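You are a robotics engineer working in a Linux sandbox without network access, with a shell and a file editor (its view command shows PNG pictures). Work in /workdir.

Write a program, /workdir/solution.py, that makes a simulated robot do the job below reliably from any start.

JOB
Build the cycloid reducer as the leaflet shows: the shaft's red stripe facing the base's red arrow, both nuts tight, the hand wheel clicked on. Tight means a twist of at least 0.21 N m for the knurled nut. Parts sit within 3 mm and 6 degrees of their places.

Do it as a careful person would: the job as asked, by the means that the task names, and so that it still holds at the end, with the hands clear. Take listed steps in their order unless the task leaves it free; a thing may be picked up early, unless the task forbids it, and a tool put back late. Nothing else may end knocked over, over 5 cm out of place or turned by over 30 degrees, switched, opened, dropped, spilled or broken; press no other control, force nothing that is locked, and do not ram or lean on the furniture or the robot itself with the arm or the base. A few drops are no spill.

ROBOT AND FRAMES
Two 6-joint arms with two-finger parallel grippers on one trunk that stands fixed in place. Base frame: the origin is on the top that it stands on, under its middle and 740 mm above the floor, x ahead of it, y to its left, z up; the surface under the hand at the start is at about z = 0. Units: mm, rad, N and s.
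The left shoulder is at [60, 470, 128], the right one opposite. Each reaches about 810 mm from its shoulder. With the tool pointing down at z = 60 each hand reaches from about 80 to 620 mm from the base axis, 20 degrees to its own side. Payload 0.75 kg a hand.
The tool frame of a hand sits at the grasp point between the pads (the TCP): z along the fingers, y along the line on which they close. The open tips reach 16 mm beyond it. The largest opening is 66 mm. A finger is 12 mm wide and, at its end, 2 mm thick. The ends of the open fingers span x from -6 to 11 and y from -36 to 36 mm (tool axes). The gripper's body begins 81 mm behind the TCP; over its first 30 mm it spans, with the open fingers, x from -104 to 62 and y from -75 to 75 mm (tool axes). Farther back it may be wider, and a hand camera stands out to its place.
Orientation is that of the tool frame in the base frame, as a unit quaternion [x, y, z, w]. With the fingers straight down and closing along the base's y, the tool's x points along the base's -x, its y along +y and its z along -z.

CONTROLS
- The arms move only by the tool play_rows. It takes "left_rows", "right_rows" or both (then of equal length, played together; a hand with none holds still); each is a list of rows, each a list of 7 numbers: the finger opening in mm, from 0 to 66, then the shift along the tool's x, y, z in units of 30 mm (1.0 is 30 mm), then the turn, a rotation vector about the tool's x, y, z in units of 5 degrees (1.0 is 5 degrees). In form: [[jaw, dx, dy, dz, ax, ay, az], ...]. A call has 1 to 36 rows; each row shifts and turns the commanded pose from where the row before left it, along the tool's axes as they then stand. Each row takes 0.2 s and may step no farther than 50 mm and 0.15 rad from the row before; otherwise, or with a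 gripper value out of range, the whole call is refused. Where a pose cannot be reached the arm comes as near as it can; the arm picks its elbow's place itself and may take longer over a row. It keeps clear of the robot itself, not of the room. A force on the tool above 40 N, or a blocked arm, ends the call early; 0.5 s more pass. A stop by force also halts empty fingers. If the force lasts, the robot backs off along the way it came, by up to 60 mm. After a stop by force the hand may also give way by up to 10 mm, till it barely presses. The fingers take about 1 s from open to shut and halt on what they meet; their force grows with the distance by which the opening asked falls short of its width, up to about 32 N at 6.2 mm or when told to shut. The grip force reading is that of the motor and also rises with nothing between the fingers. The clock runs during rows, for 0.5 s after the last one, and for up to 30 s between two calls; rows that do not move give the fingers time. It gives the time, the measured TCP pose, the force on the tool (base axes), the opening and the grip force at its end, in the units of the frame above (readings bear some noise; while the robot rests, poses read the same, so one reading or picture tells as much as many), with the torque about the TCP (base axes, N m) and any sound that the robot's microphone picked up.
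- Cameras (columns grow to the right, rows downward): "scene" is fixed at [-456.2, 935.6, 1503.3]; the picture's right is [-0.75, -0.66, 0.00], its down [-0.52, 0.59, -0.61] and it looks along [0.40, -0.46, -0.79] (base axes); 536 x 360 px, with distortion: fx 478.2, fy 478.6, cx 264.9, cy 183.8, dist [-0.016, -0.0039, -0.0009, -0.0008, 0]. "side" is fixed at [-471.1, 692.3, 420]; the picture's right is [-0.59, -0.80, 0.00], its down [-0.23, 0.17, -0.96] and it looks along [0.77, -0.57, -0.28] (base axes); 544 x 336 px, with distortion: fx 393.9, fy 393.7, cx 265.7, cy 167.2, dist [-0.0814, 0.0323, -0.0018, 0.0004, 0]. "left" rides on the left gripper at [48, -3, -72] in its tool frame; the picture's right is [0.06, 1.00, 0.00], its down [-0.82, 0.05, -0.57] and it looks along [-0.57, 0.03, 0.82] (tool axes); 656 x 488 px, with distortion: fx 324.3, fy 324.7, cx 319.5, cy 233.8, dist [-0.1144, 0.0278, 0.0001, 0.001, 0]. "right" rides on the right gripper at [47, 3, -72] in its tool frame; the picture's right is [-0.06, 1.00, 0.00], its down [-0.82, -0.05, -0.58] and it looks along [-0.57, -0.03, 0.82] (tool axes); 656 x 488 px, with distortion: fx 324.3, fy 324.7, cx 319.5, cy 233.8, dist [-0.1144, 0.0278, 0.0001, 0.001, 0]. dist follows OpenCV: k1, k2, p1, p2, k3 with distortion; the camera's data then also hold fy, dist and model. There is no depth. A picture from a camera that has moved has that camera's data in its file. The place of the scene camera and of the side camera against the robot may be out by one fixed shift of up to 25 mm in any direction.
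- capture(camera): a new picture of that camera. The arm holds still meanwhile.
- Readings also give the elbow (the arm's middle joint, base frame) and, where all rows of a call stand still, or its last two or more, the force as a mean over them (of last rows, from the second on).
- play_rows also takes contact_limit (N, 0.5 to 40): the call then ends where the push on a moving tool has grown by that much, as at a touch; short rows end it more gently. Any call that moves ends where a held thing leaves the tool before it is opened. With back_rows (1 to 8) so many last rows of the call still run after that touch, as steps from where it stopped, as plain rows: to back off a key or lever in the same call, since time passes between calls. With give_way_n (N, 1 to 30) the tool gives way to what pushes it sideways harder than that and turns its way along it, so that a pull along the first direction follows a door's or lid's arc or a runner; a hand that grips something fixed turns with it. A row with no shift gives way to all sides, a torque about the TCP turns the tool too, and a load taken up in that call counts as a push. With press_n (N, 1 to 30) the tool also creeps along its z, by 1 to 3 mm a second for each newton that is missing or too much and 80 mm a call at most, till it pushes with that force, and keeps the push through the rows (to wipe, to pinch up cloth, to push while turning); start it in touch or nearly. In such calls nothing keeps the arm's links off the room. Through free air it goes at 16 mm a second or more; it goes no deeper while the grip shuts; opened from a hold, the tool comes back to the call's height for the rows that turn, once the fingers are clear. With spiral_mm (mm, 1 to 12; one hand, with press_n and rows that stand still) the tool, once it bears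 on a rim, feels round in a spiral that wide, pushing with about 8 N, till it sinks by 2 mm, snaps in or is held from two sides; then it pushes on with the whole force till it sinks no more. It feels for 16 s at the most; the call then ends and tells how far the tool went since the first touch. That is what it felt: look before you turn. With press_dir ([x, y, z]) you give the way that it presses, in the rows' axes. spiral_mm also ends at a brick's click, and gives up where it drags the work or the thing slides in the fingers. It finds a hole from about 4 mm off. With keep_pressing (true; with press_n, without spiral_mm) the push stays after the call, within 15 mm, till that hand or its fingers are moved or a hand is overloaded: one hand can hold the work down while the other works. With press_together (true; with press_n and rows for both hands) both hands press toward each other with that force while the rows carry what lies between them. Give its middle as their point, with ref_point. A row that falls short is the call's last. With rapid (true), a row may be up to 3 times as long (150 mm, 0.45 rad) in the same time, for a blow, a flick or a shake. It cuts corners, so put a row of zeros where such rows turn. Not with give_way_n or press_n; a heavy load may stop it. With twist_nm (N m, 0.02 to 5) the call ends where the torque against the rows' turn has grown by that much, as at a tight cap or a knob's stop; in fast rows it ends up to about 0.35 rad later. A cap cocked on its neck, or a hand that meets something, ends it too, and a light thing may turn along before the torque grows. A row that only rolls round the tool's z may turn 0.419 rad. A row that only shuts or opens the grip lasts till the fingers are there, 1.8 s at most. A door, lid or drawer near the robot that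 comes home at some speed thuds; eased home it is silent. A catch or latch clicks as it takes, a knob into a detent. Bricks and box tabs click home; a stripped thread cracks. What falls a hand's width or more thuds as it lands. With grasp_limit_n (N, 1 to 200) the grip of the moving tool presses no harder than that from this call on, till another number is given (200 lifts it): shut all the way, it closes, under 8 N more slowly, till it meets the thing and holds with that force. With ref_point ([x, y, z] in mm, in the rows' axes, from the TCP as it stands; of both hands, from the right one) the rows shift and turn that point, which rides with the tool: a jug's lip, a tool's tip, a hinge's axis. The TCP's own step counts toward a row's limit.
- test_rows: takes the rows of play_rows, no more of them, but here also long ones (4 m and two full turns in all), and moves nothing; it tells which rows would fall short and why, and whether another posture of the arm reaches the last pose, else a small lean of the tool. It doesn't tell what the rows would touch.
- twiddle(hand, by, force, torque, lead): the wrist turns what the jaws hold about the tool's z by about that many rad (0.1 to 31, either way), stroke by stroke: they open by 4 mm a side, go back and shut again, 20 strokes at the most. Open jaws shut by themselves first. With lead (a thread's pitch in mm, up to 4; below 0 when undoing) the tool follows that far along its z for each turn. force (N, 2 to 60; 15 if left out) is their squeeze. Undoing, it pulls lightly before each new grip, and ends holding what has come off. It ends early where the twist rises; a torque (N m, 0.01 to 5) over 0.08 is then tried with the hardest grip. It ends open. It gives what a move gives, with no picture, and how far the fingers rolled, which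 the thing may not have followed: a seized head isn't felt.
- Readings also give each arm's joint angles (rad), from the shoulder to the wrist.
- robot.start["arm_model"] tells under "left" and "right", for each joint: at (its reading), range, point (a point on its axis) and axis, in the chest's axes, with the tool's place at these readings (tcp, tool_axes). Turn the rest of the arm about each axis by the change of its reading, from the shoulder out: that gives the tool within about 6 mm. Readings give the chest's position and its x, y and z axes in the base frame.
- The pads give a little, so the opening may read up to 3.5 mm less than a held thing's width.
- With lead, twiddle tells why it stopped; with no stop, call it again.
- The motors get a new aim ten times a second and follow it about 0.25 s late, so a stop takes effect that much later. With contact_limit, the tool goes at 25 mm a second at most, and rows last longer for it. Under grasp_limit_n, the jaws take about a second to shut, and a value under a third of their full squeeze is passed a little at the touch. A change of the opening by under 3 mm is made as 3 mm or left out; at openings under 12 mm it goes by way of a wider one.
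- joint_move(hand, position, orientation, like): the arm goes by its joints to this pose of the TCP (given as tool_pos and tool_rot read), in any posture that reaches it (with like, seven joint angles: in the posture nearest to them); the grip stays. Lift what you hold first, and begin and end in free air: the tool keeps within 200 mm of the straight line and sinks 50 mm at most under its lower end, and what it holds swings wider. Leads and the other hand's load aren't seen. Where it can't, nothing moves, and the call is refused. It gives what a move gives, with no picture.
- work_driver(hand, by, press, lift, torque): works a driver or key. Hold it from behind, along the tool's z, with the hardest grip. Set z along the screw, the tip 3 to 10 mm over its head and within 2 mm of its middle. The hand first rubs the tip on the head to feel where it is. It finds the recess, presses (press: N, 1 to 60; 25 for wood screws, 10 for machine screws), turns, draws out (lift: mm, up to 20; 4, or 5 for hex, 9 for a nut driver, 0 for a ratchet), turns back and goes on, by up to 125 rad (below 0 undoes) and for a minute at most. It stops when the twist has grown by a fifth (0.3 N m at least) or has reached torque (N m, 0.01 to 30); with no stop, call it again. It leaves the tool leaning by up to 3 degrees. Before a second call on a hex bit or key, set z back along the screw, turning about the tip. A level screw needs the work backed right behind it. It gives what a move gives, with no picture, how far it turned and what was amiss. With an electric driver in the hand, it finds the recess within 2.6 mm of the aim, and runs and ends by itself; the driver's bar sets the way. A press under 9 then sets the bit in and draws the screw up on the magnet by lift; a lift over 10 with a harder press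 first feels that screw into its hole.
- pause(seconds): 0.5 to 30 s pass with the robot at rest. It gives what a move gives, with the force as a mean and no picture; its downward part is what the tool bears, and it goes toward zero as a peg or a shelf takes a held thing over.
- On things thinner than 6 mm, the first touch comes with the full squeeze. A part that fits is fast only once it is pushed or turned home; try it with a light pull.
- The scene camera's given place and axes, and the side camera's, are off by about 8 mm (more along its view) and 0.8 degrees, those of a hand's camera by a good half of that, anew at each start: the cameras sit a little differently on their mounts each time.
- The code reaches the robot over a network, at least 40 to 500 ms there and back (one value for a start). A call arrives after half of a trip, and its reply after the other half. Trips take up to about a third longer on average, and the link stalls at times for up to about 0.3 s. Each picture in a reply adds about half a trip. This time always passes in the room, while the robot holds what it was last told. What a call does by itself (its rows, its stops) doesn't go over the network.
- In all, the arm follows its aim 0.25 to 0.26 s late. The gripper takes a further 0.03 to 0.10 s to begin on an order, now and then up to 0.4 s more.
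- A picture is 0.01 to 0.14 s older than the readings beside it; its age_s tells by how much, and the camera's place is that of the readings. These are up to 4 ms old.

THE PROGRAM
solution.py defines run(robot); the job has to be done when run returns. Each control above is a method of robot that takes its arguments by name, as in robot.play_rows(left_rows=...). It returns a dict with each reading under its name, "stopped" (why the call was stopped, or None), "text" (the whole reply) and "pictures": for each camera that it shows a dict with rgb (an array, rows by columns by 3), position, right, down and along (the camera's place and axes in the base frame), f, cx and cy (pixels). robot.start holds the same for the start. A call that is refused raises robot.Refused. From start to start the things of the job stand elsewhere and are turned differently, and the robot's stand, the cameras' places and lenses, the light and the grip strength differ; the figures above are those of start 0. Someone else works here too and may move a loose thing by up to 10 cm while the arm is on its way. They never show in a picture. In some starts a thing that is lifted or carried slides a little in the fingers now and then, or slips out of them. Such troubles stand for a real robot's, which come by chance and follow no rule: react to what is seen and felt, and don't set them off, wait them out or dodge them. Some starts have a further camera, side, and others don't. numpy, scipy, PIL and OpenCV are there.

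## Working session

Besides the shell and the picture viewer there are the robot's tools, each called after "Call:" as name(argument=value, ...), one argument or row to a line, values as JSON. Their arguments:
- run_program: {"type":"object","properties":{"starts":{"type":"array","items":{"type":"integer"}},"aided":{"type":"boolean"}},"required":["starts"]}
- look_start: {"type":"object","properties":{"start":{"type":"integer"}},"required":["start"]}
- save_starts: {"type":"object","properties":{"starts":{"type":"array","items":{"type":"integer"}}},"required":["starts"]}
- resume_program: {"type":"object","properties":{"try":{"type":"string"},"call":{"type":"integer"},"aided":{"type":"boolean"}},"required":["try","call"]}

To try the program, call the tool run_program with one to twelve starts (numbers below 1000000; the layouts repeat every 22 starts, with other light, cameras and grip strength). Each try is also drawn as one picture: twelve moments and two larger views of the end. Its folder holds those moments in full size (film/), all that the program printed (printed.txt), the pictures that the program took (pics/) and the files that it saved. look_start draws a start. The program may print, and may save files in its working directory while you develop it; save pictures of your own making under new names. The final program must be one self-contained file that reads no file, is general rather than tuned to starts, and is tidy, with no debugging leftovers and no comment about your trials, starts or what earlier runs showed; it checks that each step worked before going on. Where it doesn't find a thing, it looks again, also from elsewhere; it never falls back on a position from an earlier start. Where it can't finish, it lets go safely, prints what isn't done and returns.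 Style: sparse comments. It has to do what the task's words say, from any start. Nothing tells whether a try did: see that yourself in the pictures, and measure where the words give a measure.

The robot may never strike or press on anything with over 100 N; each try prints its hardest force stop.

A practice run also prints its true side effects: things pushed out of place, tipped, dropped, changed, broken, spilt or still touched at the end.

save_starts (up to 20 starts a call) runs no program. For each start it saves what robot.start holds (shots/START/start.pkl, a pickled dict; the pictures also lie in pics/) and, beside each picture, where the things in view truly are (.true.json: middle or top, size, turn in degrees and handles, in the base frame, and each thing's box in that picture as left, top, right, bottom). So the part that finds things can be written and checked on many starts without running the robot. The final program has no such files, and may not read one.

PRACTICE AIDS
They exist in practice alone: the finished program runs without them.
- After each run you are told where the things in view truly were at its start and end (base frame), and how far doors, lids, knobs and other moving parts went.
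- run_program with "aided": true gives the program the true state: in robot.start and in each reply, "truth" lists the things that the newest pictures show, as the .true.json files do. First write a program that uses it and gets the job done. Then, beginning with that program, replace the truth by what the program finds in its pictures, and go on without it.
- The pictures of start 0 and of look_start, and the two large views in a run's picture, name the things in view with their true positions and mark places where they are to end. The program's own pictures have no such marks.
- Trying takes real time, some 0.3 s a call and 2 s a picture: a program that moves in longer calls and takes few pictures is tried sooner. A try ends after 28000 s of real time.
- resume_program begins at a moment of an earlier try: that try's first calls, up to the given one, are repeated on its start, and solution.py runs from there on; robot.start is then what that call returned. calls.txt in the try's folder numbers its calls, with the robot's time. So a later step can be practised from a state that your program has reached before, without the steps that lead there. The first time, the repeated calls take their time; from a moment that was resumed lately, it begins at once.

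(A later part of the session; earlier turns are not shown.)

```bash
cd /workdir; sed -n 900,1290p solution.py
```

```text
def table_around(view, masks, kind, pose, gap):
    """The share of bare table on a band round a part."""
    def grown(by):
        return view.silhouette(kind.shape.solids + (0, 0, by, 0, 0), pose) > 0
    band = grown(gap + 5) & ~grown(gap) & (view.hidden == 0)
    return masks["table"][band].mean() if band.any() else 0


def redness(view, pose):
    """From 0 to 1: how red the picture is where a shaft at this pose shows its marks."""
    marks = SHAFT_MARKS[unhidden(SHAFT_MARKS, apply(inv(pose), view.camera[:3, 3]), SHAFT.shape.solids)]
    uv = view.pixels(apply(pose, marks))
    col, row = np.round(uv[view.shows(uv)]).astype(int).T
    return (np.clip((-tints(view)[row, col, 0] - 0.45) / 0.3, 0, 1).sum() + 0.3) / (len(col) + 1)


def fit_upright(view, kind, guess):
    """A part's fit near a place, whichever way it is turned."""
    reach = float(np.clip(1500 / norm(guess[:3, 3] - view.camera[:3, 3]), 4, 10))
    spread, reaches = (6, 6, 1, 0, 0, 10 if kind.symmetry else 0), (reach, 4, 3, 2, 2)
    if kind is SHAFT:
        cam = view.search(SHAFT_CAM, guess, (6, 6, 1, 0, 0, 0), nearby(4), 0.8, reaches).pose
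        fits = [view.fit(kind.shape, cam @ frame(R=rz(a)) @ frame((0, THROW, 0)), (2, 2, 1, 0, 0, 8), (3, 2, 2)) for a in YAWS]
        return max(fits, key=lambda f: f.score + 0.5 * redness(view, f.pose))
    if kind.symmetry:
        turns = np.radians(np.arange(0, 360 / kind.symmetry, 10.3))
        guess = max((view.fit(kind.shape, guess @ frame(R=rz(a)), spread, reaches[:4]) for a in turns), key=lambda f: f.score).pose
    return view.search(kind.shape, guess, spread, nearby(min(4, kind.radius / 3)), 0.8, reaches)


def agreement(view, masks, kind, pose):
    """From 0 to 1: how well a part at this pose accounts for a patch on the table."""
    body = (view.silhouette(kind.shape.solids, pose) > 0) & (view.hidden == 0)
    around = view.silhouette(kind.shape.solids + (0, 0, 8, -8, 8), pose) > 0
    return (body & ~masks["table"]).sum() / ((body | around & masks[kind.colour]).sum() + 1)


def lay_on_patch(view, masks, kind, guess, rest):
    """The poses near a place, one in each quarter turn, in which a part lying as in `rest` best covers its colour."""
    evidence = np.select([masks[kind.colour], masks["table"], view.hidden == 0], [1, -1, 0.2])
    moves = np.vstack([np.diag((1, 1, 45 / kind.height ** 0.7)) * s for s in (1, -1)])

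    def pose(x):
        return guess @ twist((*x[:2], 0, 0, 0, x[2])) @ rest

    def covered(x):
        return evidence[view.silhouette(kind.shape.solids, pose(x)) > 0].sum()

    def climb(x):
        for step in (4, 2, 1):
            for _ in range(5):
                x, before = max([x, *(x + step * moves)], key=covered), x
                if x is before:
                    break
        return x

    return [pose(climb(max((np.array([0, 0, a + b]) for b in range(0, 90, 10)), key=covered))) for a in range(0, 360, 90)]


def fit_loosely(view, kind, pose):
    """A part's fit near a pose, free to lean."""
    middle = frame((0, 0, kind.middle))
    spread = (3, 3, 8, 10, 5, 5) if kind in (BAR, DISC) else (3, 3, 3, 10, 10, 0)
    fit = view.fit(Posed(kind.whole, inv(middle)), pose @ middle, spread, (7, 5, 4, 3, 2, 2))
    return Fit(fit.pose @ inv(middle), fit.x, fit.score)


def fit_stray(view, masks, kind, guess):
    """A part's fit near a place, however it lies."""
    def best(fits):
        return max((Fit(f.pose, None, f.score * agreement(view, masks, kind, f.pose) ** 0.5) for f in fits), key=lambda f: f.score)

    rests = [kind.laid(ry(math.radians(lean)) @ rz(i * math.pi / 2)) for i, lean in enumerate(kind.leans)]
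    poses = [pose for rest in rests for pose in lay_on_patch(view, masks, kind, guess, rest)]
    fits = [fit_loosely(view, kind, pose) for pose in poses]
    if kind is SHAFT:  # it is shiny: the pose goes by its patch, and its few edges only vouch for it
        vouched = min(0.9, 1.8 * max(fit.score for fit in fits))
        fits = [Fit(pose, None, vouched) for pose in poses]
    elif fits:
        found = best(fits).pose
        middle = apply(found, (0, 0, kind.height / 2))
        turned = [frame(middle, rz(a)) @ frame(-middle) @ found for a in (-0.25, 0, 0.25, math.pi)]
        fits += [fit_loosely(view, kind, shifted(pose, *step[:2])) for pose in turned for step in nearby(3)[:5]]
    poses = [fit_upright(view, kind, shifted(guess, z=z)).pose for z in ((0,) if kind.leans else (0, 10, 25))]
    if not kind.leans:
        poses += [poses[1] @ frame(R=tipped(polar(1, a), 16 / kind.radius)) for a in YAWS[::4]]
    return best(fits + [fit_loosely(view, kind, fit_loosely(view, kind, pose).pose) for pose in poses])


def judge(view, masks, kind, pose):
    """From 0 to 1: how well colour and surroundings speak for this part at this pose."""
    shown = (view.silhouette(kind.shape.solids, pose) > 0) & (view.hidden == 0)
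    in_sight = view.shows(view.pixels(apply(pose, kind.shape.fixed[:, :3]))).mean()
    if in_sight < 0.6 or not shown.any() or (kind.colour != "blue" and masks["blue"][shown].mean() > 0.12):
        return 0
    merit = min(1, masks[kind.colour][shown].mean() / kind.share) * min(1, in_sight / 0.85)
    if kind is SHAFT and pose[2, 2] > 0.9:
        merit *= min(1, 0.5 + redness(view, pose))
    return merit * min(1, table_around(view, masks, kind, pose, 8 if kind is BAR else 2) / 0.6)


def guesses(view, masks, kind, levels, expected):
    """Where a part may be, on the `levels` of each place; with `expected`, only near that place."""
    places = list(seeds(view, masks[kind.colour], kind, kind.middle))
    if expected is not None:
        places = [at for at in places if norm(at - expected) < 20] + [expected]
    for guess in (frame((*at, level)) for at in places for level in levels(at)):
        way = guess[:3, 3] - view.camera[:3, 3]
        steep = norm(way[:2]) < -1.4 * way[2] or norm(way) < 200
        if norm(way) < 580 and steep and table_around(view, masks, kind, guess, 8) > 0.3:
            yield guess


def spot_parts(view, kinds, expected=None):
    """The upright parts of these kinds that a picture shows on the table."""
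    masks = colour_masks(view)
    fits = [(kind, fit_upright(view, kind, guess)) for kind in kinds
            for guess in guesses(view, masks, kind, lambda at: {kind.level, 0}, expected)]
    spots = [Part(kind, fit.pose, fit.score * judge(view, masks, kind, fit.pose)) for kind, fit in fits]
    return [spot for spot in spots if spot.merit > 0.45]


def spot_strays(view, kind, levels, expected=None):
    """The parts of this kind that a picture shows in any pose."""
    masks = colour_masks(view)
    if kind is BEARING:
        masks["blue"] |= masks["grey"]  # on its rim it shows only steel
    if kind is NUT:
        masks["table"] &= view.plate | (tints(view)[..., 2] > -1.2)  # its faces mirror the table, darkly
    fits = [fit_stray(view, masks, kind, guess) for guess in guesses(view, masks, kind, levels, expected)]
    spots = [Part(kind, fit.pose, fit.score * judge(view, masks, kind, fit.pose)) for fit in fits]
    return [spot for spot in spots if spot.merit > 0.45]


def find_leaflet(views):
    """Upright cylinders that hold the leaning leaflet: found by the white strip whose foot borders on the table."""
    xs, ys = np.arange(400, 720, 5), np.arange(-600, 600, 5)
    grid = np.dstack([*np.meshgrid(xs, ys), np.zeros((len(ys), len(xs)))]).reshape(-1, 3)
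    white, table = np.zeros((2, len(grid)), bool)
    for view in views:
        uv = view.pixels(grid)
        shown = view.shows(uv) & (apply(inv(view.camera), grid)[:, 2] > 100)
        col, row = np.round(uv[shown]).astype(int).T
        white[shown] |= colour_masks(view)["white"][row, col]
        table[shown] |= foreign(view)[row, col] < -0.9
    shape = (len(ys), len(xs))
    labels, count = ndimage.label(ndimage.binary_opening(
        ndimage.binary_closing(white.reshape(shape), iterations=3) & ~table.reshape(shape), iterations=2))
    if count == 0:
        return np.zeros((0, 5))
    sheet = labels == np.bincount(labels.ravel())[1:].argmax() + 1
    y, x = ys[sheet.any(1)], xs[sheet.argmax(1)][sheet.any(1)]
    pairs = [(i, j) for i in range(0, len(y), 3) for j in range(i + 8, len(y), 3)]
    slopes = [(i, (x[j] - x[i]) / (y[j] - y[i])) for i, j in pairs]
    straight = [(abs(x - x[i] - s * (y - y[i])) < 9) for i, s in slopes if abs(s) < 0.8]
    if not straight:
        return np.zeros((0, 5))
    foot = max(straight, key=np.sum)
    slope, offset = np.polyfit(y[foot], x[foot], 1)
    back = np.array([1, -slope]) / math.hypot(1, slope)
    return np.array([(*((offset + slope * t, t) + back * d), 20, 0, 1.45 * (d - 5))
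                     for t in np.arange(y[foot].min() + 5, y[foot].max() + 10, 20) for d in range(20, 190, 20)])


# ---------------------------------------------------------------- planning

PAD = 12.0
SHAFT_TOP = 104.0
TILTS = np.radians([0, 10, -10, 20, -20, 30, -30, 40, -40])
YAWS = np.radians(np.arange(0, 360, 15))
RELAY = 25.0
NEVER = 1000.0
POLE = np.array([(0, 0, 50, 50), (0, 0, 40, 95), (-12, 0, 28, 140), (-35, 0, 28, 400), (-70, 0, 28, 600)], float)


def hand_points(gap):
    """Points on the gripper's hull, in the tool frame."""
    points = []
    for z in (16, 11, 4, -5, -18, -33, -49, -65, -81):
        back = 16 - z
        for x in np.linspace(-4 - 0.31 * back, 10 + 0.19 * back, 3 + back // 25):
            for y in np.linspace(min(0.1 * back, 5), 2.5 + 0.43 * back, 2 + back // 30):
                points += [(x, gap / 2 + y, z), (x, -gap / 2 - y, z)]
    points += itertools.product((-32, -11, 11, 32), range(-75, 76, 15), (-81,))
    points += itertools.product((-104, -86, -68, -50), (-30, -10, 10, 30), (-81, -125))
    points += itertools.product((36, 49, 62), (-16, 0, 16), (-58, -86))
    points += itertools.product((-35, 0, 35), (-40, 40), (-120, -160, -200))
    return np.array(points, float)


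def clearance(X, obstacles):
    near = obstacles[norm(obstacles[:, :2] - X[:, :2].mean(0), axis=1) < obstacles[:, 2] + 200]
    beside = np.hypot(X[:, :1] - near[:, 0], X[:, 1:2] - near[:, 1]) - near[:, 2]
    above = X[:, 2:] - near[:, 3]
    return np.where((beside > 0) & (above > 0), np.hypot(beside, above), np.maximum(beside, above)).min(initial=60)


def grasp_pose(kind, foot, yaw, tilt):
    """The tool's pose round an upright part."""
    R = downward(yaw, tilt)
    at = foot + (0, 0, kind.grip + 16 - PAD + 6 * abs(math.sin(tilt)))
    return frame(at - R @ (0 if kind is NUT else 3, 0, PAD), R)


def gripped(kind, pose, axes):
    """Where along its axis, and over what width, fingers with these axes close on a part: round it or on its ends."""
    return (kind.height / 2, kind.height) if abs(axes[:3, 1] @ pose[:3, 2]) > 0.7 else (kind.grip, kind.width)


def stray_grasp(kind, pose, yaw, tilt):
    """The tool's pose round a part that lies anyhow."""
    R = downward(yaw, tilt)
    along, width = gripped(kind, pose, R)
    at = apply(pose, (0, 0, max(along + 4, 0.62 * kind.height) if width == kind.width else along))
    floor = max(0, apply(pose, kind.hull)[:, 2].min())
    return frame((*at[:2], max(at[2], floor + 7 + 3 * abs(tilt))) - R @ (3, 0, PAD), R)


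def pose_cost(arm, T, hull, obstacles, rise):
    """How awkward a tool pose is that must be reached from `rise` above."""
    X = apply(T, hull)
    over_table = (X[:, 2] + np.where(hull[:, 2] > 0, 5, -2)).min()
    slack = min(arm.slack(T), arm.slack(shifted(T, z=rise)))
    if over_table < 0.5 or slack < 0:
        return NEVER
    q = arm.joints(T)
    room = min(clearance(X, obstacles), over_table)
    if room < 0.5:
        return NEVER
    stretch = max(0, 0.75 - arm.joints(shifted(T, z=rise))[2])
    limits = 15 * stretch + 300 * max(0, 0.04 - slack) + 4 * max(0, abs(q[5]) - 2.6)
    read = arm.fk(q)  # the robot guards its pole by the pose that it reads
    room = min(room, clearance(apply(read, hull), POLE) + 3, clearance(apply(read, [(0, 0, -arm.links[2])]), POLE) - 35)
    return max(0, 9 - room) ** 2 / 4 + limits + 0.3 * abs(q[5]) + abs(q[3])


class Seat:
    """Where a part belongs, in the base's frame. Coming down, its foot passes `top` and may catch at each of `gates`."""

    def __init__(self, kind, at, z, gates, top=None, turn=0.0):
        self.kind, self.pose, self.z = kind, frame((*at, z), rz(turn)), z
        self.gates, self.top = gates, top or gates[0]


def seats():
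    """The leaflet's steps in their order."""
    return [[Seat(BEARING, (0, 0), 14, [19.5])],
            [Seat(SHAFT, (0, 0), 16, [32])],
            [Seat(ROLLER, at, 32, [49.5]) for at in PINS],
            [Seat(BUSH, CAM, 35, [59.5], SHAFT_TOP)],
            [Seat(DISC, CAM, 35, [59, 50], SHAFT_TOP, -math.pi / 2)],
            [Seat(TUBE, at, 14, [88]) for at in STUDS],
            [Seat(BAR, (0, 0), 62, [88], SHAFT_TOP)],
            [Seat(GUIDE, (0, 0), 62, [SHAFT_TOP, 72])],
            [Seat(NUT, at, 72, [88]) for at in STUDS],
            [Seat(WHEEL, (0, 0), 90, [SHAFT_TOP])]]


class Move:
    """One way to carry a part: the arm, and the tool's yaw and tilt where it takes the part."""

    def __init__(self, cost=NEVER, arm=None, yaw=0.0, tilt=0.0):
        self.cost, self.arm, self.yaw, self.tilt = cost, arm, yaw, tilt


class Planner:
    """Weighs grasps against the obstacles as they stand now."""

    def __init__(self, job):
        self.job, self.known = job, {}

    def cost(self, arm, kind, foot, yaw, tilt, rise, without=None, opening=14):
        key = (arm, kind, *foot, round(wrap(yaw), 2), tilt, rise, without)
            if (kind, opening) not in self.known:
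                self.known[kind, opening] = hand_points(kind.width + opening)
            if without not in self.known:
                self.known[without] = self.job.obstacles(without)
            self.known[key] = pose_cost(arm, grasp_pose(kind, foot, yaw, tilt), self.known[kind, opening],
                                        self.known[without], rise)

    def picks(self, arm, part, tilt):
        yaws = heading(part.pose) + np.array([0, math.pi]) if part.kind is BAR else YAWS
        for yaw in yaws:
            cost = self.cost(arm, part.kind, part.pose[:3, 3], yaw, tilt, part.kind.height - part.kind.grip + 8, part)
            if cost < NEVER:
                yield cost + 20 * abs(tilt) + part.failures(arm, downward(yaw, tilt)), yaw

    def put(self, arm, part, goal, rise, yaw, tilt, symmetry):
        """The least cost of setting down a part that was taken at this yaw."""
        yaws = YAWS
        if symmetry:
            yaws = yaw - heading(part.pose) + heading(goal) + 2 * math.pi / symmetry * np.arange(symmetry)
        return min(self.cost(arm, part.kind, goal[:3, 3], y, tilt, rise, part, 6) for y in yaws)

    def direct(self, part, goal, rise, tilts, symmetry, arms=None):
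        best = Move()
        for tilt, arm in itertools.product(tilts, arms or self.job.arms):
            if best.cost < 20 * abs(tilt):
                break
            for cost, yaw in sorted(self.picks(arm, part, tilt)):
                if cost > best.cost:
                    break
                cost += self.put(arm, part, goal, rise, yaw, tilt, symmetry)
                if cost < best.cost:
                    best = Move(cost, arm, yaw, tilt)
                if not symmetry:
                    break
        return best

    def to_seat(self, part, seat):
        goal, rise = self.job.base @ seat.pose, seat.top + 12 - seat.z
        tilts = {NUT: TILTS[:1], BAR: TILTS[:7], SHAFT: TILTS[:7]}.get(part.kind, TILTS[:5])
        best = self.direct(part, goal, rise, tilts, part.kind.symmetry)
        if part.kind is SHAFT and best.cost > 8:
            unturned = self.direct(part, goal, rise, tilts, 0)
            best = unturned if unturned.cost + 5 < best.cost else best
        return best

    def relay(self, part, seat):
        """A move to a free place on the table from which the part can go straight to its seat."""
        places, room = self.job.free_places(part)
        far = np.max([norm(places - arm.shoulder[:2], axis=1) for arm in self.job.arms], axis=0)
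        merit = np.minimum(room, 45) - 0.25 * np.maximum(far - 520, 0) - 0.02 * norm(places - part.at, axis=1)
        best = (NEVER, None, None)
        for place in places[np.argsort(-merit)][room[np.argsort(-merit)] > 15][:40:2]:
            goal = frame((*place, 0), part.pose[:3, :3])
            move = self.direct(part, goal, 20, TILTS, 2 * (part.kind is BAR))
            if move.cost < best[0]:
                home, part.pose = part.pose, goal
                total = move.cost + self.to_seat(part, seat).cost
                part.pose = home
                best = min(best, (total, move, goal), key=lambda b: b[0])
            if best[0] < 12:
                break
        return best

    @staticmethod
    def stray_grasps(part):
        """The ways to take a fallen part: its pose as taken, the tool's, the poses to put it down in and their costs."""
        kind, tilts = part.kind, np.radians(sorted(range(-55, 56, 5), key=abs))
        poses = [part.pose] + [part.pose @ frame((0, 0, kind.height), ry(math.pi))] * (kind.leans is EITHER_END)
        along = azimuth(part.pose[:2, 0 if kind is BAR else 2]) + np.array([0, math.pi])
        yaws = YAWS[::2] if kind is not BAR and abs(part.pose[2, 2]) > 0.96 else along
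        sides = np.radians((100, -100) if kind is SHAFT else (90, -90) if kind.leans else ())
        for pose, yaw in itertools.product(poses, yaws):
            axes = rz(-yaw) @ pose[:3, :3]
            rests = [(frame(), 0)] + [(kind.laid(ry(lean - math.atan2(axes[0, 2], axes[2, 2])) @ axes),
                                      100 + 50 * (part.lean < 120)) for lean in sides]
            yield from ((pose, stray_grasp(kind, pose, yaw, tilt), rests) for tilt in tilts)
        if abs(part.lean - 90) < 20 and kind.height < 50:
            axes = rz(-along[0]) @ part.pose[:3, :3]
            rests = [(kind.laid(ry(math.radians(90 - part.lean)) @ axes), max(20, 130 - 50 * len(part.tried)))]
            for yaw, tilt in itertools.product(along + math.pi / 2, tilts):
                yield part.pose, stray_grasp(kind, part.pose, yaw, tilt), rests

    def rescue(self, part, arms):
        """How to stand a stray part on the table, or else to lay it across the arm's reach, where that can be done.

        Gives the arm, the grasp, the part's pose as grasped, and the place and pose to put it down in.
        """
        kind, best, vain = part.kind, (NEVER, None), min(3, sum(arm is None for arm, _ in part.tried) - 1)
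        obstacles = self.job.obstacles(part) - (0, 0, 1.5 * vain, vain)  # with each vain try the fingers may come nearer
        hulls = {width: hand_points(width + 12) for width in (kind.width, kind.height)}
        for arm in arms:
            places = self.job.roomy_places(arm, Part(kind, levelled(part.pose)), part.at)[:12:4]
            for pose, grasp, rests in self.stray_grasps(part):
                hull = hulls[gripped(kind, pose, grasp)[1]]
                cost = pose_cost(arm, grasp, hull, obstacles, 35) + part.failures(arm, grasp[:3, :3])
                for (rest, extra), place in itertools.product(rests, places):
                    if cost + extra < best[0] - 3:
                        if extra:
                            place = frame(place[:3, 3], rz(azimuth(place[:3, 3] - arm.shoulder) + math.pi / 2))
                        turns, tool = (0, math.pi) if kind is BAR or extra else YAWS, rest @ inv(pose) @ grasp
                        put = min(pose_cost(arm, place @ frame(R=rz(a)) @ tool, hull, obstacles, 20) for a in turns)
                        best = min(best, (cost + extra + put, (arm, grasp, pose, place, rest)), key=lambda b: b[0])
        if best[1] is None:
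            raise Trouble(f"the {kind.name} can't be taken where it lies")
        return best[1]


# ---------------------------------------------------------------- the workplace

# Where the left hand looks over the table from: x, y, yaw and tilt. The right hand's are mirrored.
SURVEY = [(270, 130, -90, -25), (170, 260, -100, -20), (370, 280, -80, -25), (300, 500, -90, -25), (300, 430, 60, -25)]
EVERYWHERE = [np.array([x, y], float) for x in (360, 90) for y in range(-560, 561, 160)]
GREYS = (BEARING, SHAFT, BUSH, BAR, NUT, STAND, REST)
ARM_FOOT = [(102, 12), (101, 128), (97, 190), (70, 400)]
PLATE_COLUMNS = [(x, y, 14, 0, 13) for x in range(-88, 89, 16) for y in range(-66, 55, 15)] + [(0, 0, 21, 0, 19)]
```

```bash
cd /workdir; sed -n 1290,1760p solution.py
```

```text
PLATE_COLUMNS = [(x, y, 14, 0, 13) for x in range(-88, 89, 16) for y in range(-66, 55, 15)] + [(0, 0, 21, 0, 19)]


class Cell:
    """The arms, what stands on the table, and the ways between."""

    def __init__(self, robot):
        self.robot = robot
        self.arms = [Arm(robot, "left"), Arm(robot, "right")]
        self.base, self.shape, self.sightings, self.leaflet = None, bare_base(), [], None
        self.loose, self.built, self.surveyed = [], [], False
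        self.last_seen, self.unsearched, self.refuted, self.looks = {}, {}, [], 0
        self.fixed = np.vstack([POLE, *((*arm.shoulder[:2], *column) for arm in self.arms for column in ARM_FOOT)])

    def obstacles(self, without=None):
        """Columns for all that stands on the table, apart from one part and what it rests on."""
        ignored = REST if without is not None and without.kind is BAR else None
        rows = [self.fixed, *(part.columns() for part in self.loose if part is not without and part.kind is not ignored)]
        if self.base is not None:
            rows.append(columns(np.vstack([self.shape.solids, PLATE_COLUMNS]), self.base))
        return np.vstack(rows)

    def free_places(self, part):
        """Places on the table, and the room that a part would have round it at each."""
        obstacles = self.obstacles(part if part.kind is not BAR else None)
        places = np.array(list(itertools.product(range(100, 461, 20), range(-500, 501, 20))), float)
        return places, np.min([(norm(places[:, None] + own[:2] - part.at - obstacles[:, :2], axis=2) - obstacles[:, 2]).min(1) - own[2]
                               for own in part.columns()], axis=0)

    def roomy_places(self, arm, part, near):
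        """Poses on the table to put an upright part down in, the best first."""
        places, room = self.free_places(part)
        far = norm(places - arm.shoulder[:2], axis=1)
        merit = np.minimum(room, 45) - 0.05 * norm(places - near, axis=1) - np.maximum(abs(far - 400) - 110, 0)
        return [frame((*at, 0), part.pose[:3, :3]) for at in places[np.argsort(-merit)]]

    @staticmethod
    def sidesteps(arm, T):
        """Steps that may come before a swing: none, away from the arm's own foot or the pole, or to a short radius."""
        from_pole, from_foot = T[:2, 3], T[:2, 3] - arm.shoulder[:2]
        to_radius = from_foot * (265 / norm(from_foot) - 1)
        away = to_radius if norm(from_foot) < 265 else from_pole * max(0, 240 / norm(from_pole) - 1)
        return np.zeros(2), away, to_radius

    def route(self, arm, goal, jaw, load):
        """The poses up, and those across and down to the goal, no higher than the obstacles call for."""
        obstacles, start = self.obstacles(), arm.pose
        hull = np.vstack([hand_points(gap) for gap in {arm.jaw, jaw}] + ([] if load is None else [load]))

        def room(poses):
            return min(clearance(apply(T, hull), obstacles) for T in poses)

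        def straight(A, B, step=30):
            return [arm.eased(T) for T in between(A, B, step)] if norm(A[:3, 3] - B[:3, 3]) > 1 else []

        best = (-math.inf,)
        for height, step in sorted(itertools.product(range(65, 270, 15), range(3)), key=lambda c: c[0] + 50 * c[1]):
            A, B = (shifted(T, z=max(0, height - apply(T, hull)[:, 2].min())) for T in (start, goal))
            A2, B2 = (shifted(T, *self.sidesteps(arm, T)[step]) for T in (A, B))
            across = straight(A, A2) + arm.arc(A2, B2) + straight(B2, B)
            spare = room(across) - max(min(18, room([A, B]) - 2), 8 if height < 110 else 1)
            if spare > best[0] + 1 or spare > 0:
                best = (spare, A, across, B)
            if spare > 0:
                break
        _, A, across, B = best
        up = straight(start, A, 20)
        return up + up[-1:], across + straight(B, goal, 20)

    def go(self, arm, goal, jaw=None, load=None):
        up, onward = self.route(arm, goal, arm.jaw if jaw is None else jaw, load)
        if not arm.follow(up + onward, jaw, jaw_after=len(up)):
            raise Trouble(f"the {arm.name} arm was stopped on its way: {arm.reply['stopped'] or 'out of reach'}")

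    def park(self, arm):
        if arm.pose[1, 3] * arm.side < 480 or arm.pose[2, 3] < 200:
            self.go(arm, frame((*(arm.shoulder[:2] + polar(250, 0.3 * arm.side)), 240), downward(0.3 * arm.side)), OPEN)

    def travel(self, arm, goal, jaw=None, load=None):
        self.park(self.arms[1 - self.arms.index(arm)])
        self.go(arm, arm.eased(goal), jaw, load)

    def look(self, arm):
        view = arm.look()
        if arm.gap > 60 and len(arm.mount_fits) < 7:
            arm.check_mount(view)
        return view.hide_fingers()

    def nearer_arm(self, at):
        return min(self.arms, key=lambda arm: norm(at - arm.shoulder[:2]))

    def look_at(self, arm, at, height=250, roll=0.0, jaw=OPEN, load=None):
        """A picture of a place on the table from above."""
        way = at - arm.shoulder[:2]
        waist = arm.side * np.clip(arm.side * azimuth(way), -1.25, 0.6)
        stand = arm.shoulder[:2] + polar(np.clip(norm(way), 250, 430), waist)
        stand[0] = min(stand[0], 400)
        R = tipped(at - stand, math.atan2(norm(at - stand), height + 80)) @ downward(waist + roll, -0.3)
        self.travel(arm, frame((*stand, height), R), jaw, load)
        return self.look(arm)

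    def survey(self):
        views = []
        for arm in self.arms:
            for x, y, yaw, tilt in SURVEY:
                self.travel(arm, frame((x, y * arm.side, 280), downward(*np.radians([yaw * arm.side, tilt]))), OPEN)
                views.append(self.look(arm))
                self.note_base(views[-1])
            views += self.study_base(arm)
        for at in itertools.product((260, 400, 120), (0, 180, -180)):
            if self.base is None:
                self.note_base(self.look_at(self.nearer_arm(at), np.array(at), 280))
        if self.base is None:
            raise Trouble("the base was not found")
        views += [view for arm in self.arms for view in self.study_base(arm)]
        self.leaflet = find_leaflet(views)
        self.fixed = np.vstack([self.fixed, self.leaflet[:, [0, 1, 2, 4]]])
        self.take_stock([spot for view in views for spot in spot_parts(view, KINDS)])
        self.surveyed = True
        self.search(KINDS[:-1], list(EVERYWHERE))

    def note_base(self, view):
        fit = find_base(view, self.shape)
        if fit:
            self.sightings.append(Sighting(view, fit))
            self.base = calibrate(self.arms, self.sightings)

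    def study_base(self, arm):
        """Near pictures of the base, till two have served to calibrate this arm."""
        views = []
        for roll, back in ((0, 70), (1.2, 40), (-1.2, 40), (0.6, 90)):
            if self.base is None or arm.near_sightings == 2:
                break
            yaw = azimuth(self.base[:2, 3] - arm.shoulder[:2]) + roll * arm.side
            self.travel(arm, frame((*(self.base[:2, 3] - polar(back, yaw)), 170), downward(yaw)), OPEN)
            view = self.look(arm)
            views.append(view)
            rough = view.search(self.shape, self.base, (8, 8, 8, 2, 2, 2), nearby(5), 0.7)
            if rough.score > 0.6:
                fits = [view.fit(self.shape, rough.pose @ frame(R=rz(a)), (9, 9, 9, 3, 3, 3), (3, 2, 2)) for a in (0, math.pi)]
                self.sightings.append(Sighting(view, max(fits, key=lambda f: f.score)))
                self.base = calibrate(self.arms, self.sightings)
                arm.near_sightings += 1
            else:
                self.note_base(view)
        return views

    def find_base_again(self, arm, load=None):
        for roll in (0, 1.2, -1.2):
            fit = find_base(self.look_at(arm, self.base[:2, 3], 250, roll, None, load), self.shape)
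            if fit:
                flipped = abs(wrap(heading(fit.pose) - heading(self.base))) > 2.4
                self.base = levelled(fit.pose) @ frame(R=rz(math.pi * flipped))
                return
        raise Trouble("the base is not where it was")

    def lacking(self, kind):
        return kind.count - sum(thing.kind is kind for thing in self.loose + self.built)

    def is_free(self, at, without=None):
        taken = self.obstacles(without)
        return -130 < at[0] < 640 and abs(at[1]) < 720 and (norm(taken[:, :2] - at, axis=1) > taken[:, 2] + 5).all()

    def take_stock(self, spots):
        for spot in sorted(spots, key=lambda s: -s.merit):
            if spot.merit > 0.55 and self.lacking(spot.kind) > 0 and self.is_free(spot.at, spot):
                self.loose.append(spot)

    def strays(self, view, kind, expected=None):
        """Parts of this kind in any pose, on the table or on other things, apart from the ones known."""
        taken = self.obstacles(expected)
        taken = taken[taken[:, 2] > 12]

        def levels(at):
            level = taken[norm(taken[:, :2] - at, axis=1) < taken[:, 2] - 2, 3].max(initial=0.5) - 0.5
            doubted = expected is None and sum(norm(at - place) < 20 for place in self.refuted) > 1
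            return [level] * int(level < 50 and not doubted and -130 < at[0] < 640 and abs(at[1]) < 720)

        known = [(p.kind, p.pose) for p in self.loose if p is not expected] + [(s.kind, self.base @ s.pose) for s in self.built]
        known += [(REST, levelled(pose)) for other, pose in known if other is BAR and 6 < pose[2, 3] < 18]
        for other, pose in known:
            if other.colour == kind.colour or other in GREYS and kind in GREYS:
                view.hide(other.shape.solids, pose)
        if kind in GREYS:
            view.hide(bare_base().solids, self.base)
        view.hide(self.leaflet, frame())
        view.plate = view.silhouette(np.array(PLATE_COLUMNS) + (0, 0, 3, 0, 0), self.base) > 0
        return sorted(spot_strays(view, kind, levels, expected and expected.at), key=lambda s: -s.merit)

    def search(self, kinds, places):
        """Works off a list of places, looking at each from another side, while parts of these kinds are missing."""
        while places and any(self.lacking(kind) for kind in kinds):
            at, self.looks = places.pop(0), self.looks + 1
            view = self.look_at(self.nearer_arm(at), at, roll=(1.3, 0, -1.3)[self.looks % 3])
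            self.take_stock(spot_parts(view, [kind for kind in kinds if self.lacking(kind)]))
            if len(kinds) == 1 and self.lacking(kinds[0]):
                self.loose += self.strays(view, kinds[0])[:1]

    def lose(self, kind, at):
        """Starts the search for a part afresh, outward from this place."""
        around = [at + polar(140, a) for a in (0, 2.1, 4.2)]
        self.last_seen[kind] = at
        self.unsearched[kind] = [at, at, *around, *sorted(EVERYWHERE, key=lambda place: norm(place - at))]

    def seek(self, kind):
        """The loose parts of this kind, after a search for any that are missing."""
        def known():
            return [part for part in self.loose if part.kind is kind]

        if not known() and not self.unsearched.get(kind):
            self.refuted.clear()
            self.lose(kind, self.last_seen.get(kind, self.base[:2, 3]))
        self.search([kind], self.unsearched.get(kind))
        if not known():
            raise Trouble(f"no {kind.name} was found")
        return known()


# ---------------------------------------------------------------- a part in the hand

HOVER = 5.5
TIGHT = 0.35


class Hold:
    """A part between the fingers.

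    `held` is its pose in the tool's frame, `rest` the one it would be put on the table in, and `base` is the base's
    pose as this hand last saw it.
    """

    def __init__(self, cell, arm, part, held):
        self.cell, self.arm, self.part, self.kind, self.held = cell, arm, part, part.kind, held
        self.base, self.seat, self.seated, self.rest = cell.base, None, None, frame()
        self.width, self.snaps, self.set_downs = arm.gap, arm.snaps, 0
        self.span = gripped(part.kind, held, np.eye(3))[1]

    @property
    def pose(self):
        return self.arm.pose @ self.held

    @property
    def load(self):
        return apply(self.held, self.kind.hull)

    def gone(self):
        return self.arm.gap < self.width - 5

    def best_turn(self, goal, rise, symmetry):
        """Of the equal turns of a goal, the one that suits the arm best, and its cost."""
        turns = np.linspace(0, 2 * math.pi, symmetry or 72, endpoint=False)
        hull, obstacles = hand_points(self.span + 6), self.cell.obstacles()
        poses = [shifted(goal, z=3) @ frame(R=rz(a)) @ self.rest @ inv(self.held) for a in turns]
        costs = [pose_cost(self.arm, T, hull, obstacles, rise) + 2 * (self.kind is NUT) * self.arm.joints(T)[5] for T in poses]
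        return turns[np.argmin(costs)], min(costs)

    def sight_part(self, view):
        """Finds the part in the fingers, also where it has slid or swung."""
        kind, axis = self.kind, self.held[:3, 2]
        across = np.cross((0, 1, 0), axis) / norm(np.cross((0, 1, 0), axis))
        pads = frame(apply(self.held, (0, 0, kind.grip + 4)), np.c_[across, np.cross(axis, across), axis])
        shape = Posed(kind.shape if axis[2] < -0.8 else kind.whole, inv(pads) @ self.held)
        spin = {SHAFT: 5, DISC: 4, BAR: 0.8}.get(kind, 0)
        fit = view.search(shape, view.tool @ pads, (1.5, 0.6, 1.5, 0.8, 3, spin), nearby(1.5)[:5], 0.75, (8, 5, 3, 2, 2))
        if fit.score < 0.65:
            slides = sorted(itertools.product(range(-8, 21, 4), range(-18, 19, 6)), key=lambda s: abs(s[0]) + abs(s[1]))
            slid = view.search(shape, view.tool @ pads, (4, 0.6, 10, 0.8, 12, spin),
                               [(0, 0, z, 0, swing, 0) for z, swing in slides], 0.8, (8, 5, 3, 2, 2))
            fit = slid if slid.score > fit.score + 0.12 else fit
        if fit.score > 0.35:
            self.held = inv(view.tool) @ fit.pose @ shape.T
        view.hide(kind.shape.solids, view.tool @ self.held)

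    def sight(self):
        """From one picture: the part's pose in the fingers and the base's. False if the base isn't there."""
        if self.gone():
            raise Trouble(f"the {self.kind.name} slipped out of the fingers")
        return self.observe()

    def observe(self):
        view = self.cell.look(self.arm)
        self.sight_part(view)
        fit = view.search(self.cell.shape, self.base, (3, 3, 1, 0.5, 0.5, 1), nearby(4), 0.55, (8, 5, 3, 2, 2))
        if fit.score > 0.35:
            self.base = fit.pose
        return fit.score > 0.35

    def tool(self, z, aside=(0, 0), turn=0.0):
        """The tool's pose that has the part's foot at this height over its seat."""
        at = frame((*(self.seated[:2, 3] + aside), z), self.seated[:3, :3] @ rz(turn))
        return self.base @ at @ inv(self.held)

    def foot(self):
        return (inv(self.base) @ self.pose)[:3, 3] - (*self.seated[:2, 3], 0)

    def height(self):
        """Of the part's foot over the base; the bar goes by its higher end."""
        feet = [(*at, 0) for at in STUDS] if self.kind is BAR else [(0, 0, 0)]
        return apply(inv(self.base) @ self.pose, feet)[:, 2].max()

    def hover(self, gate, aside=(0, 0), within=0.55):
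        """Comes to rest a little above a gate, right over it."""
        arm, point, goal = self.arm, self.held[:3, 3], self.tool(gate, aside)
        above = HOVER + 2 * (self.kind is BAR)
        arm.glide(arm.true_pose(arm.swung(arm.joints(goal), point, apply(goal, point)[2] + above)), 6)
        arm.settle(goal, point, within, above, 3, 0.3 if self.kind in (DISC, BAR) else 1, 8)

    def back_out(self, to):
        """Rights the part, so that it does not jam, and lifts it to this height."""
        for z in (self.height(), max(to, self.height())):
            self.arm.glide(levelled(self.pose, self.base[2, 3] + z) @ inv(self.held), 4)

    def line_up(self, seat):
        """Brings the part to just over its first gate."""
        arm, cell = self.arm, self.cell
        for _ in range(3):
            self.base, rise = cell.base, seat.top + 8 - seat.z
            turn, cost = self.best_turn(self.base @ seat.pose, rise, self.kind.symmetry)
            if cost >= NEVER and self.kind is SHAFT:
                turn, cost = self.best_turn(self.base @ seat.pose, rise, 0)
            if cost >= NEVER:
                raise Trouble(f"the {self.kind.name} can't be put in as it is held")
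            self.seat, self.seated = seat, seat.pose @ frame(R=rz(turn))
            on_axis = -seat.pose[:2, 3] * (seat.top > seat.gates[0])
            cell.travel(arm, self.tool(seat.top + 14, on_axis), load=self.load)
            if self.sight():
                break
            cell.find_base_again(arm, self.load)
        else:
            raise Trouble("the base can't be seen from over its seat")
        if norm(untwist(inv(cell.base) @ self.base)[[0, 1, 5]]) > 3:
            cell.base = levelled(self.base)
        if seat.top > seat.gates[0]:
            self.hover(seat.top, on_axis, 1.5)
            arm.glide(self.tool(seat.gates[0] + 11, on_axis))
            self.sight()

    def lower(self, gate, floor):
        """Takes the part down through a gate, till the picture shows it past."""
        for attempt in range(6):
            self.hover(gate)
            self.arm.dip(self.held[:3, 3], self.base[2, 3] + max(gate - 7, floor - 3))
            self.sight()
            if self.foot()[2] > gate - 3.2 and attempt in ((2, 4) if self.kind is BAR else (0, 2, 4)):
                self.arm.press(4, spiral_mm=4)
                self.sight()
            if self.height() < gate - 3.2:
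                return
            self.back_out(gate + HOVER)
            self.sight()
        raise Trouble(f"the {self.kind.name} won't go in")

    def release(self, by=7):
        above_tips = apply(self.pose, self.kind.hull)[:, 2].max() - apply(self.arm.pose, (0, 0, 16))[2]
        self.arm.release(min(OPEN, self.span + by), above_tips + 12)

    def put_in(self, seat):
        for push in (2.5, 6):
            if self.foot()[2] > seat.z + 1.2:
                self.arm.glide(self.tool(seat.z - push), 4)
                self.sight()
        if self.foot()[2] > seat.z + 3:
            self.arm.press(8, spiral_mm=2)
            self.sight()
        if self.foot()[2] > seat.z + 3.5:
            raise Trouble(f"the {self.kind.name} sticks above its seat")
        self.release()
        return True

    def roll_range(self):
        """The ends of the last joint's free travel from where it stands."""
        arm, hull, rolls = self.arm, hand_points(36), np.arange(-2.75, 2.76, 0.25)
        here = abs(rolls - arm.q[5]).argmin()
        free = [clearance(apply(arm.true_pose(np.r_[arm.q[:5], a]), hull), self.cell.fixed) > 4 or a == rolls[here] for a in rolls]
        stretches = ndimage.label(free)[0]
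        return rolls[stretches == stretches[here]][[0, -1]]

    def on_stud(self, height):
        """Takes the nut to be on its stud, wherever the fingers have got to."""
        self.held = inv(self.arm.pose) @ self.base @ frame((*self.seated[:2, 3], height))

    def regrip(self, roll, height):
        """Opens round the nut and rolls back, the fingertips at this height."""
        arm = self.arm

        def centre(within):
            tips = frame(apply(self.base, (*self.seated[:2, 3], height)), downward(heading(arm.pose) + math.pi))
            arm.settle(tips @ frame((0, 0, -16)), within=within, height=within + 1, yaw=5, tries=2)

        arm.grip(36)
        centre(2.5)
        arm.roll(roll, 0.4, 36)
        centre(1.5)

    def tighten(self, end):
        """Turns on by small steps till the twist is reached, fails to come or the fingers slip; gives the twist read."""
        arm, torques = self.arm, [0]
        while torques[-1] < TIGHT and arm.gap > self.width - 1.5 and arm.q[5] < end and len(torques) < 5 + 40 * max(torques):
            arm.roll((arm.q if arm.lost else arm.aim)[5] + 0.03, 0.1, 0)
            torques.append(arm.torque)
        return max(torques)

    def screw_on(self, seat):
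        arm, heights, stop_at = self.arm, [self.foot()[2]], 0.16
        first, last = self.roll_range()
        arm.glide(self.tool(heights[0] - 2))
        while len(heights) < 7 or heights[-7] - heights[-1] > 0.3 * (last - first):
            near = heights[-1] < seat.z + 2.7
            ran = arm.roll(last - 0.25, 0.09 if near else 0.4, 0, twist_nm=stop_at if near else 0.3)
            self.on_stud(heights[-1] - 1)
            if not self.gone():
                self.observe()
            heights.append(np.clip(self.foot()[2], heights[-1] - 3, heights[-1] + 1))
            if (not ran or arm.torque > 0.15) and heights[-1] < seat.z + 3.5:
                reached = self.tighten(last + 0.1)
                if reached > 0.28:
                    print(f"A nut is tightened to {reached:.2f} N m.")
                    arm.grip(36)
                    self.release(8)
                    return True
                stop_at = min(stop_at + 0.03, 0.25)
            self.regrip(first, seat.z + 7)
            if heights[-1] > seat.z + 6 and heights[-2] - heights[-1] < 0.4:
                arm.grip(0)
                arm.glide(shifted(arm.pose, z=-3))
        arm.grip(0)
        self.on_stud(heights[-1])
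        if heights[-1] > seat.z + 7:
            raise Trouble("the nut's thread does not catch")
        self.release(8)
        return False

    def click_on(self, seat):
        """Presses the wheel down in the fingers; if that makes no snap, presses on its top with the fingertips."""
        arm, snaps = self.arm, self.snaps
        arm.glide(self.tool(self.foot()[2]))
        for force in (10, 20, 30):
            if arm.snaps == snaps and self.tool(seat.z)[2, 3] - arm.pose[2, 3] < 5:
                arm.press(force, 6)
        self.sight()
        self.release()
        if arm.snaps > snaps:
            return True
        top = frame(apply(self.base, (0, 0, seat.z + WHEEL.height)), arm.pose[:3, :3]) @ frame((0, 0, -16))
        for rows in (0, 5, 8):
            arm.glide(shifted(top, z=8), jaw=0)
            arm.settle(top, above=8, height=4)
            arm.press(30, 10)
            if rows and arm.snaps == snaps:
                arm.shove(rows)
            arm.glide(shifted(arm.pose, z=15))
            if arm.snaps > snaps:
                return True
        return False

    def landed(self):
        """Where a part that was lost over its seat has come to rest on its way in; None if it isn't there."""
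        if self.seated is None or norm(self.foot()[:2]) > 12:
            return None
        heights = np.arange(0, self.foot()[2] - self.seat.z + 4, 3)
        self.cell.travel(self.arm, self.tool(max(self.foot()[2], self.seat.top) + 30), OPEN)
        view, kind = self.cell.look(self.arm), self.kind
        self.base = view.search(self.cell.shape, self.base, (3, 3, 1, 0.5, 0.5, 1), nearby(4), 0.55, (8, 5, 3, 2, 2)).pose
        fit = view.search(kind.shape, self.base @ self.seated, (1, 1, 30, 2, 2, 8 if kind.symmetry else 0),
                          [(0, 0, z, 0, 0, 0) for z in heights], 0.85, (5, 3, 2, 2))
        body = (view.silhouette(kind.shape.solids, fit.pose) > 0) & (view.hidden == 0)
        coloured = colour_masks(view)[kind.colour][body].sum() > 0.6 * kind.share * body.sum()
        return fit.pose if fit.score > 0.5 and fit.x[2] > -3 and coloured else None

    def install(self, seat):
        """Fits the part and lets go; False if it is in place but could not be made fast."""
```

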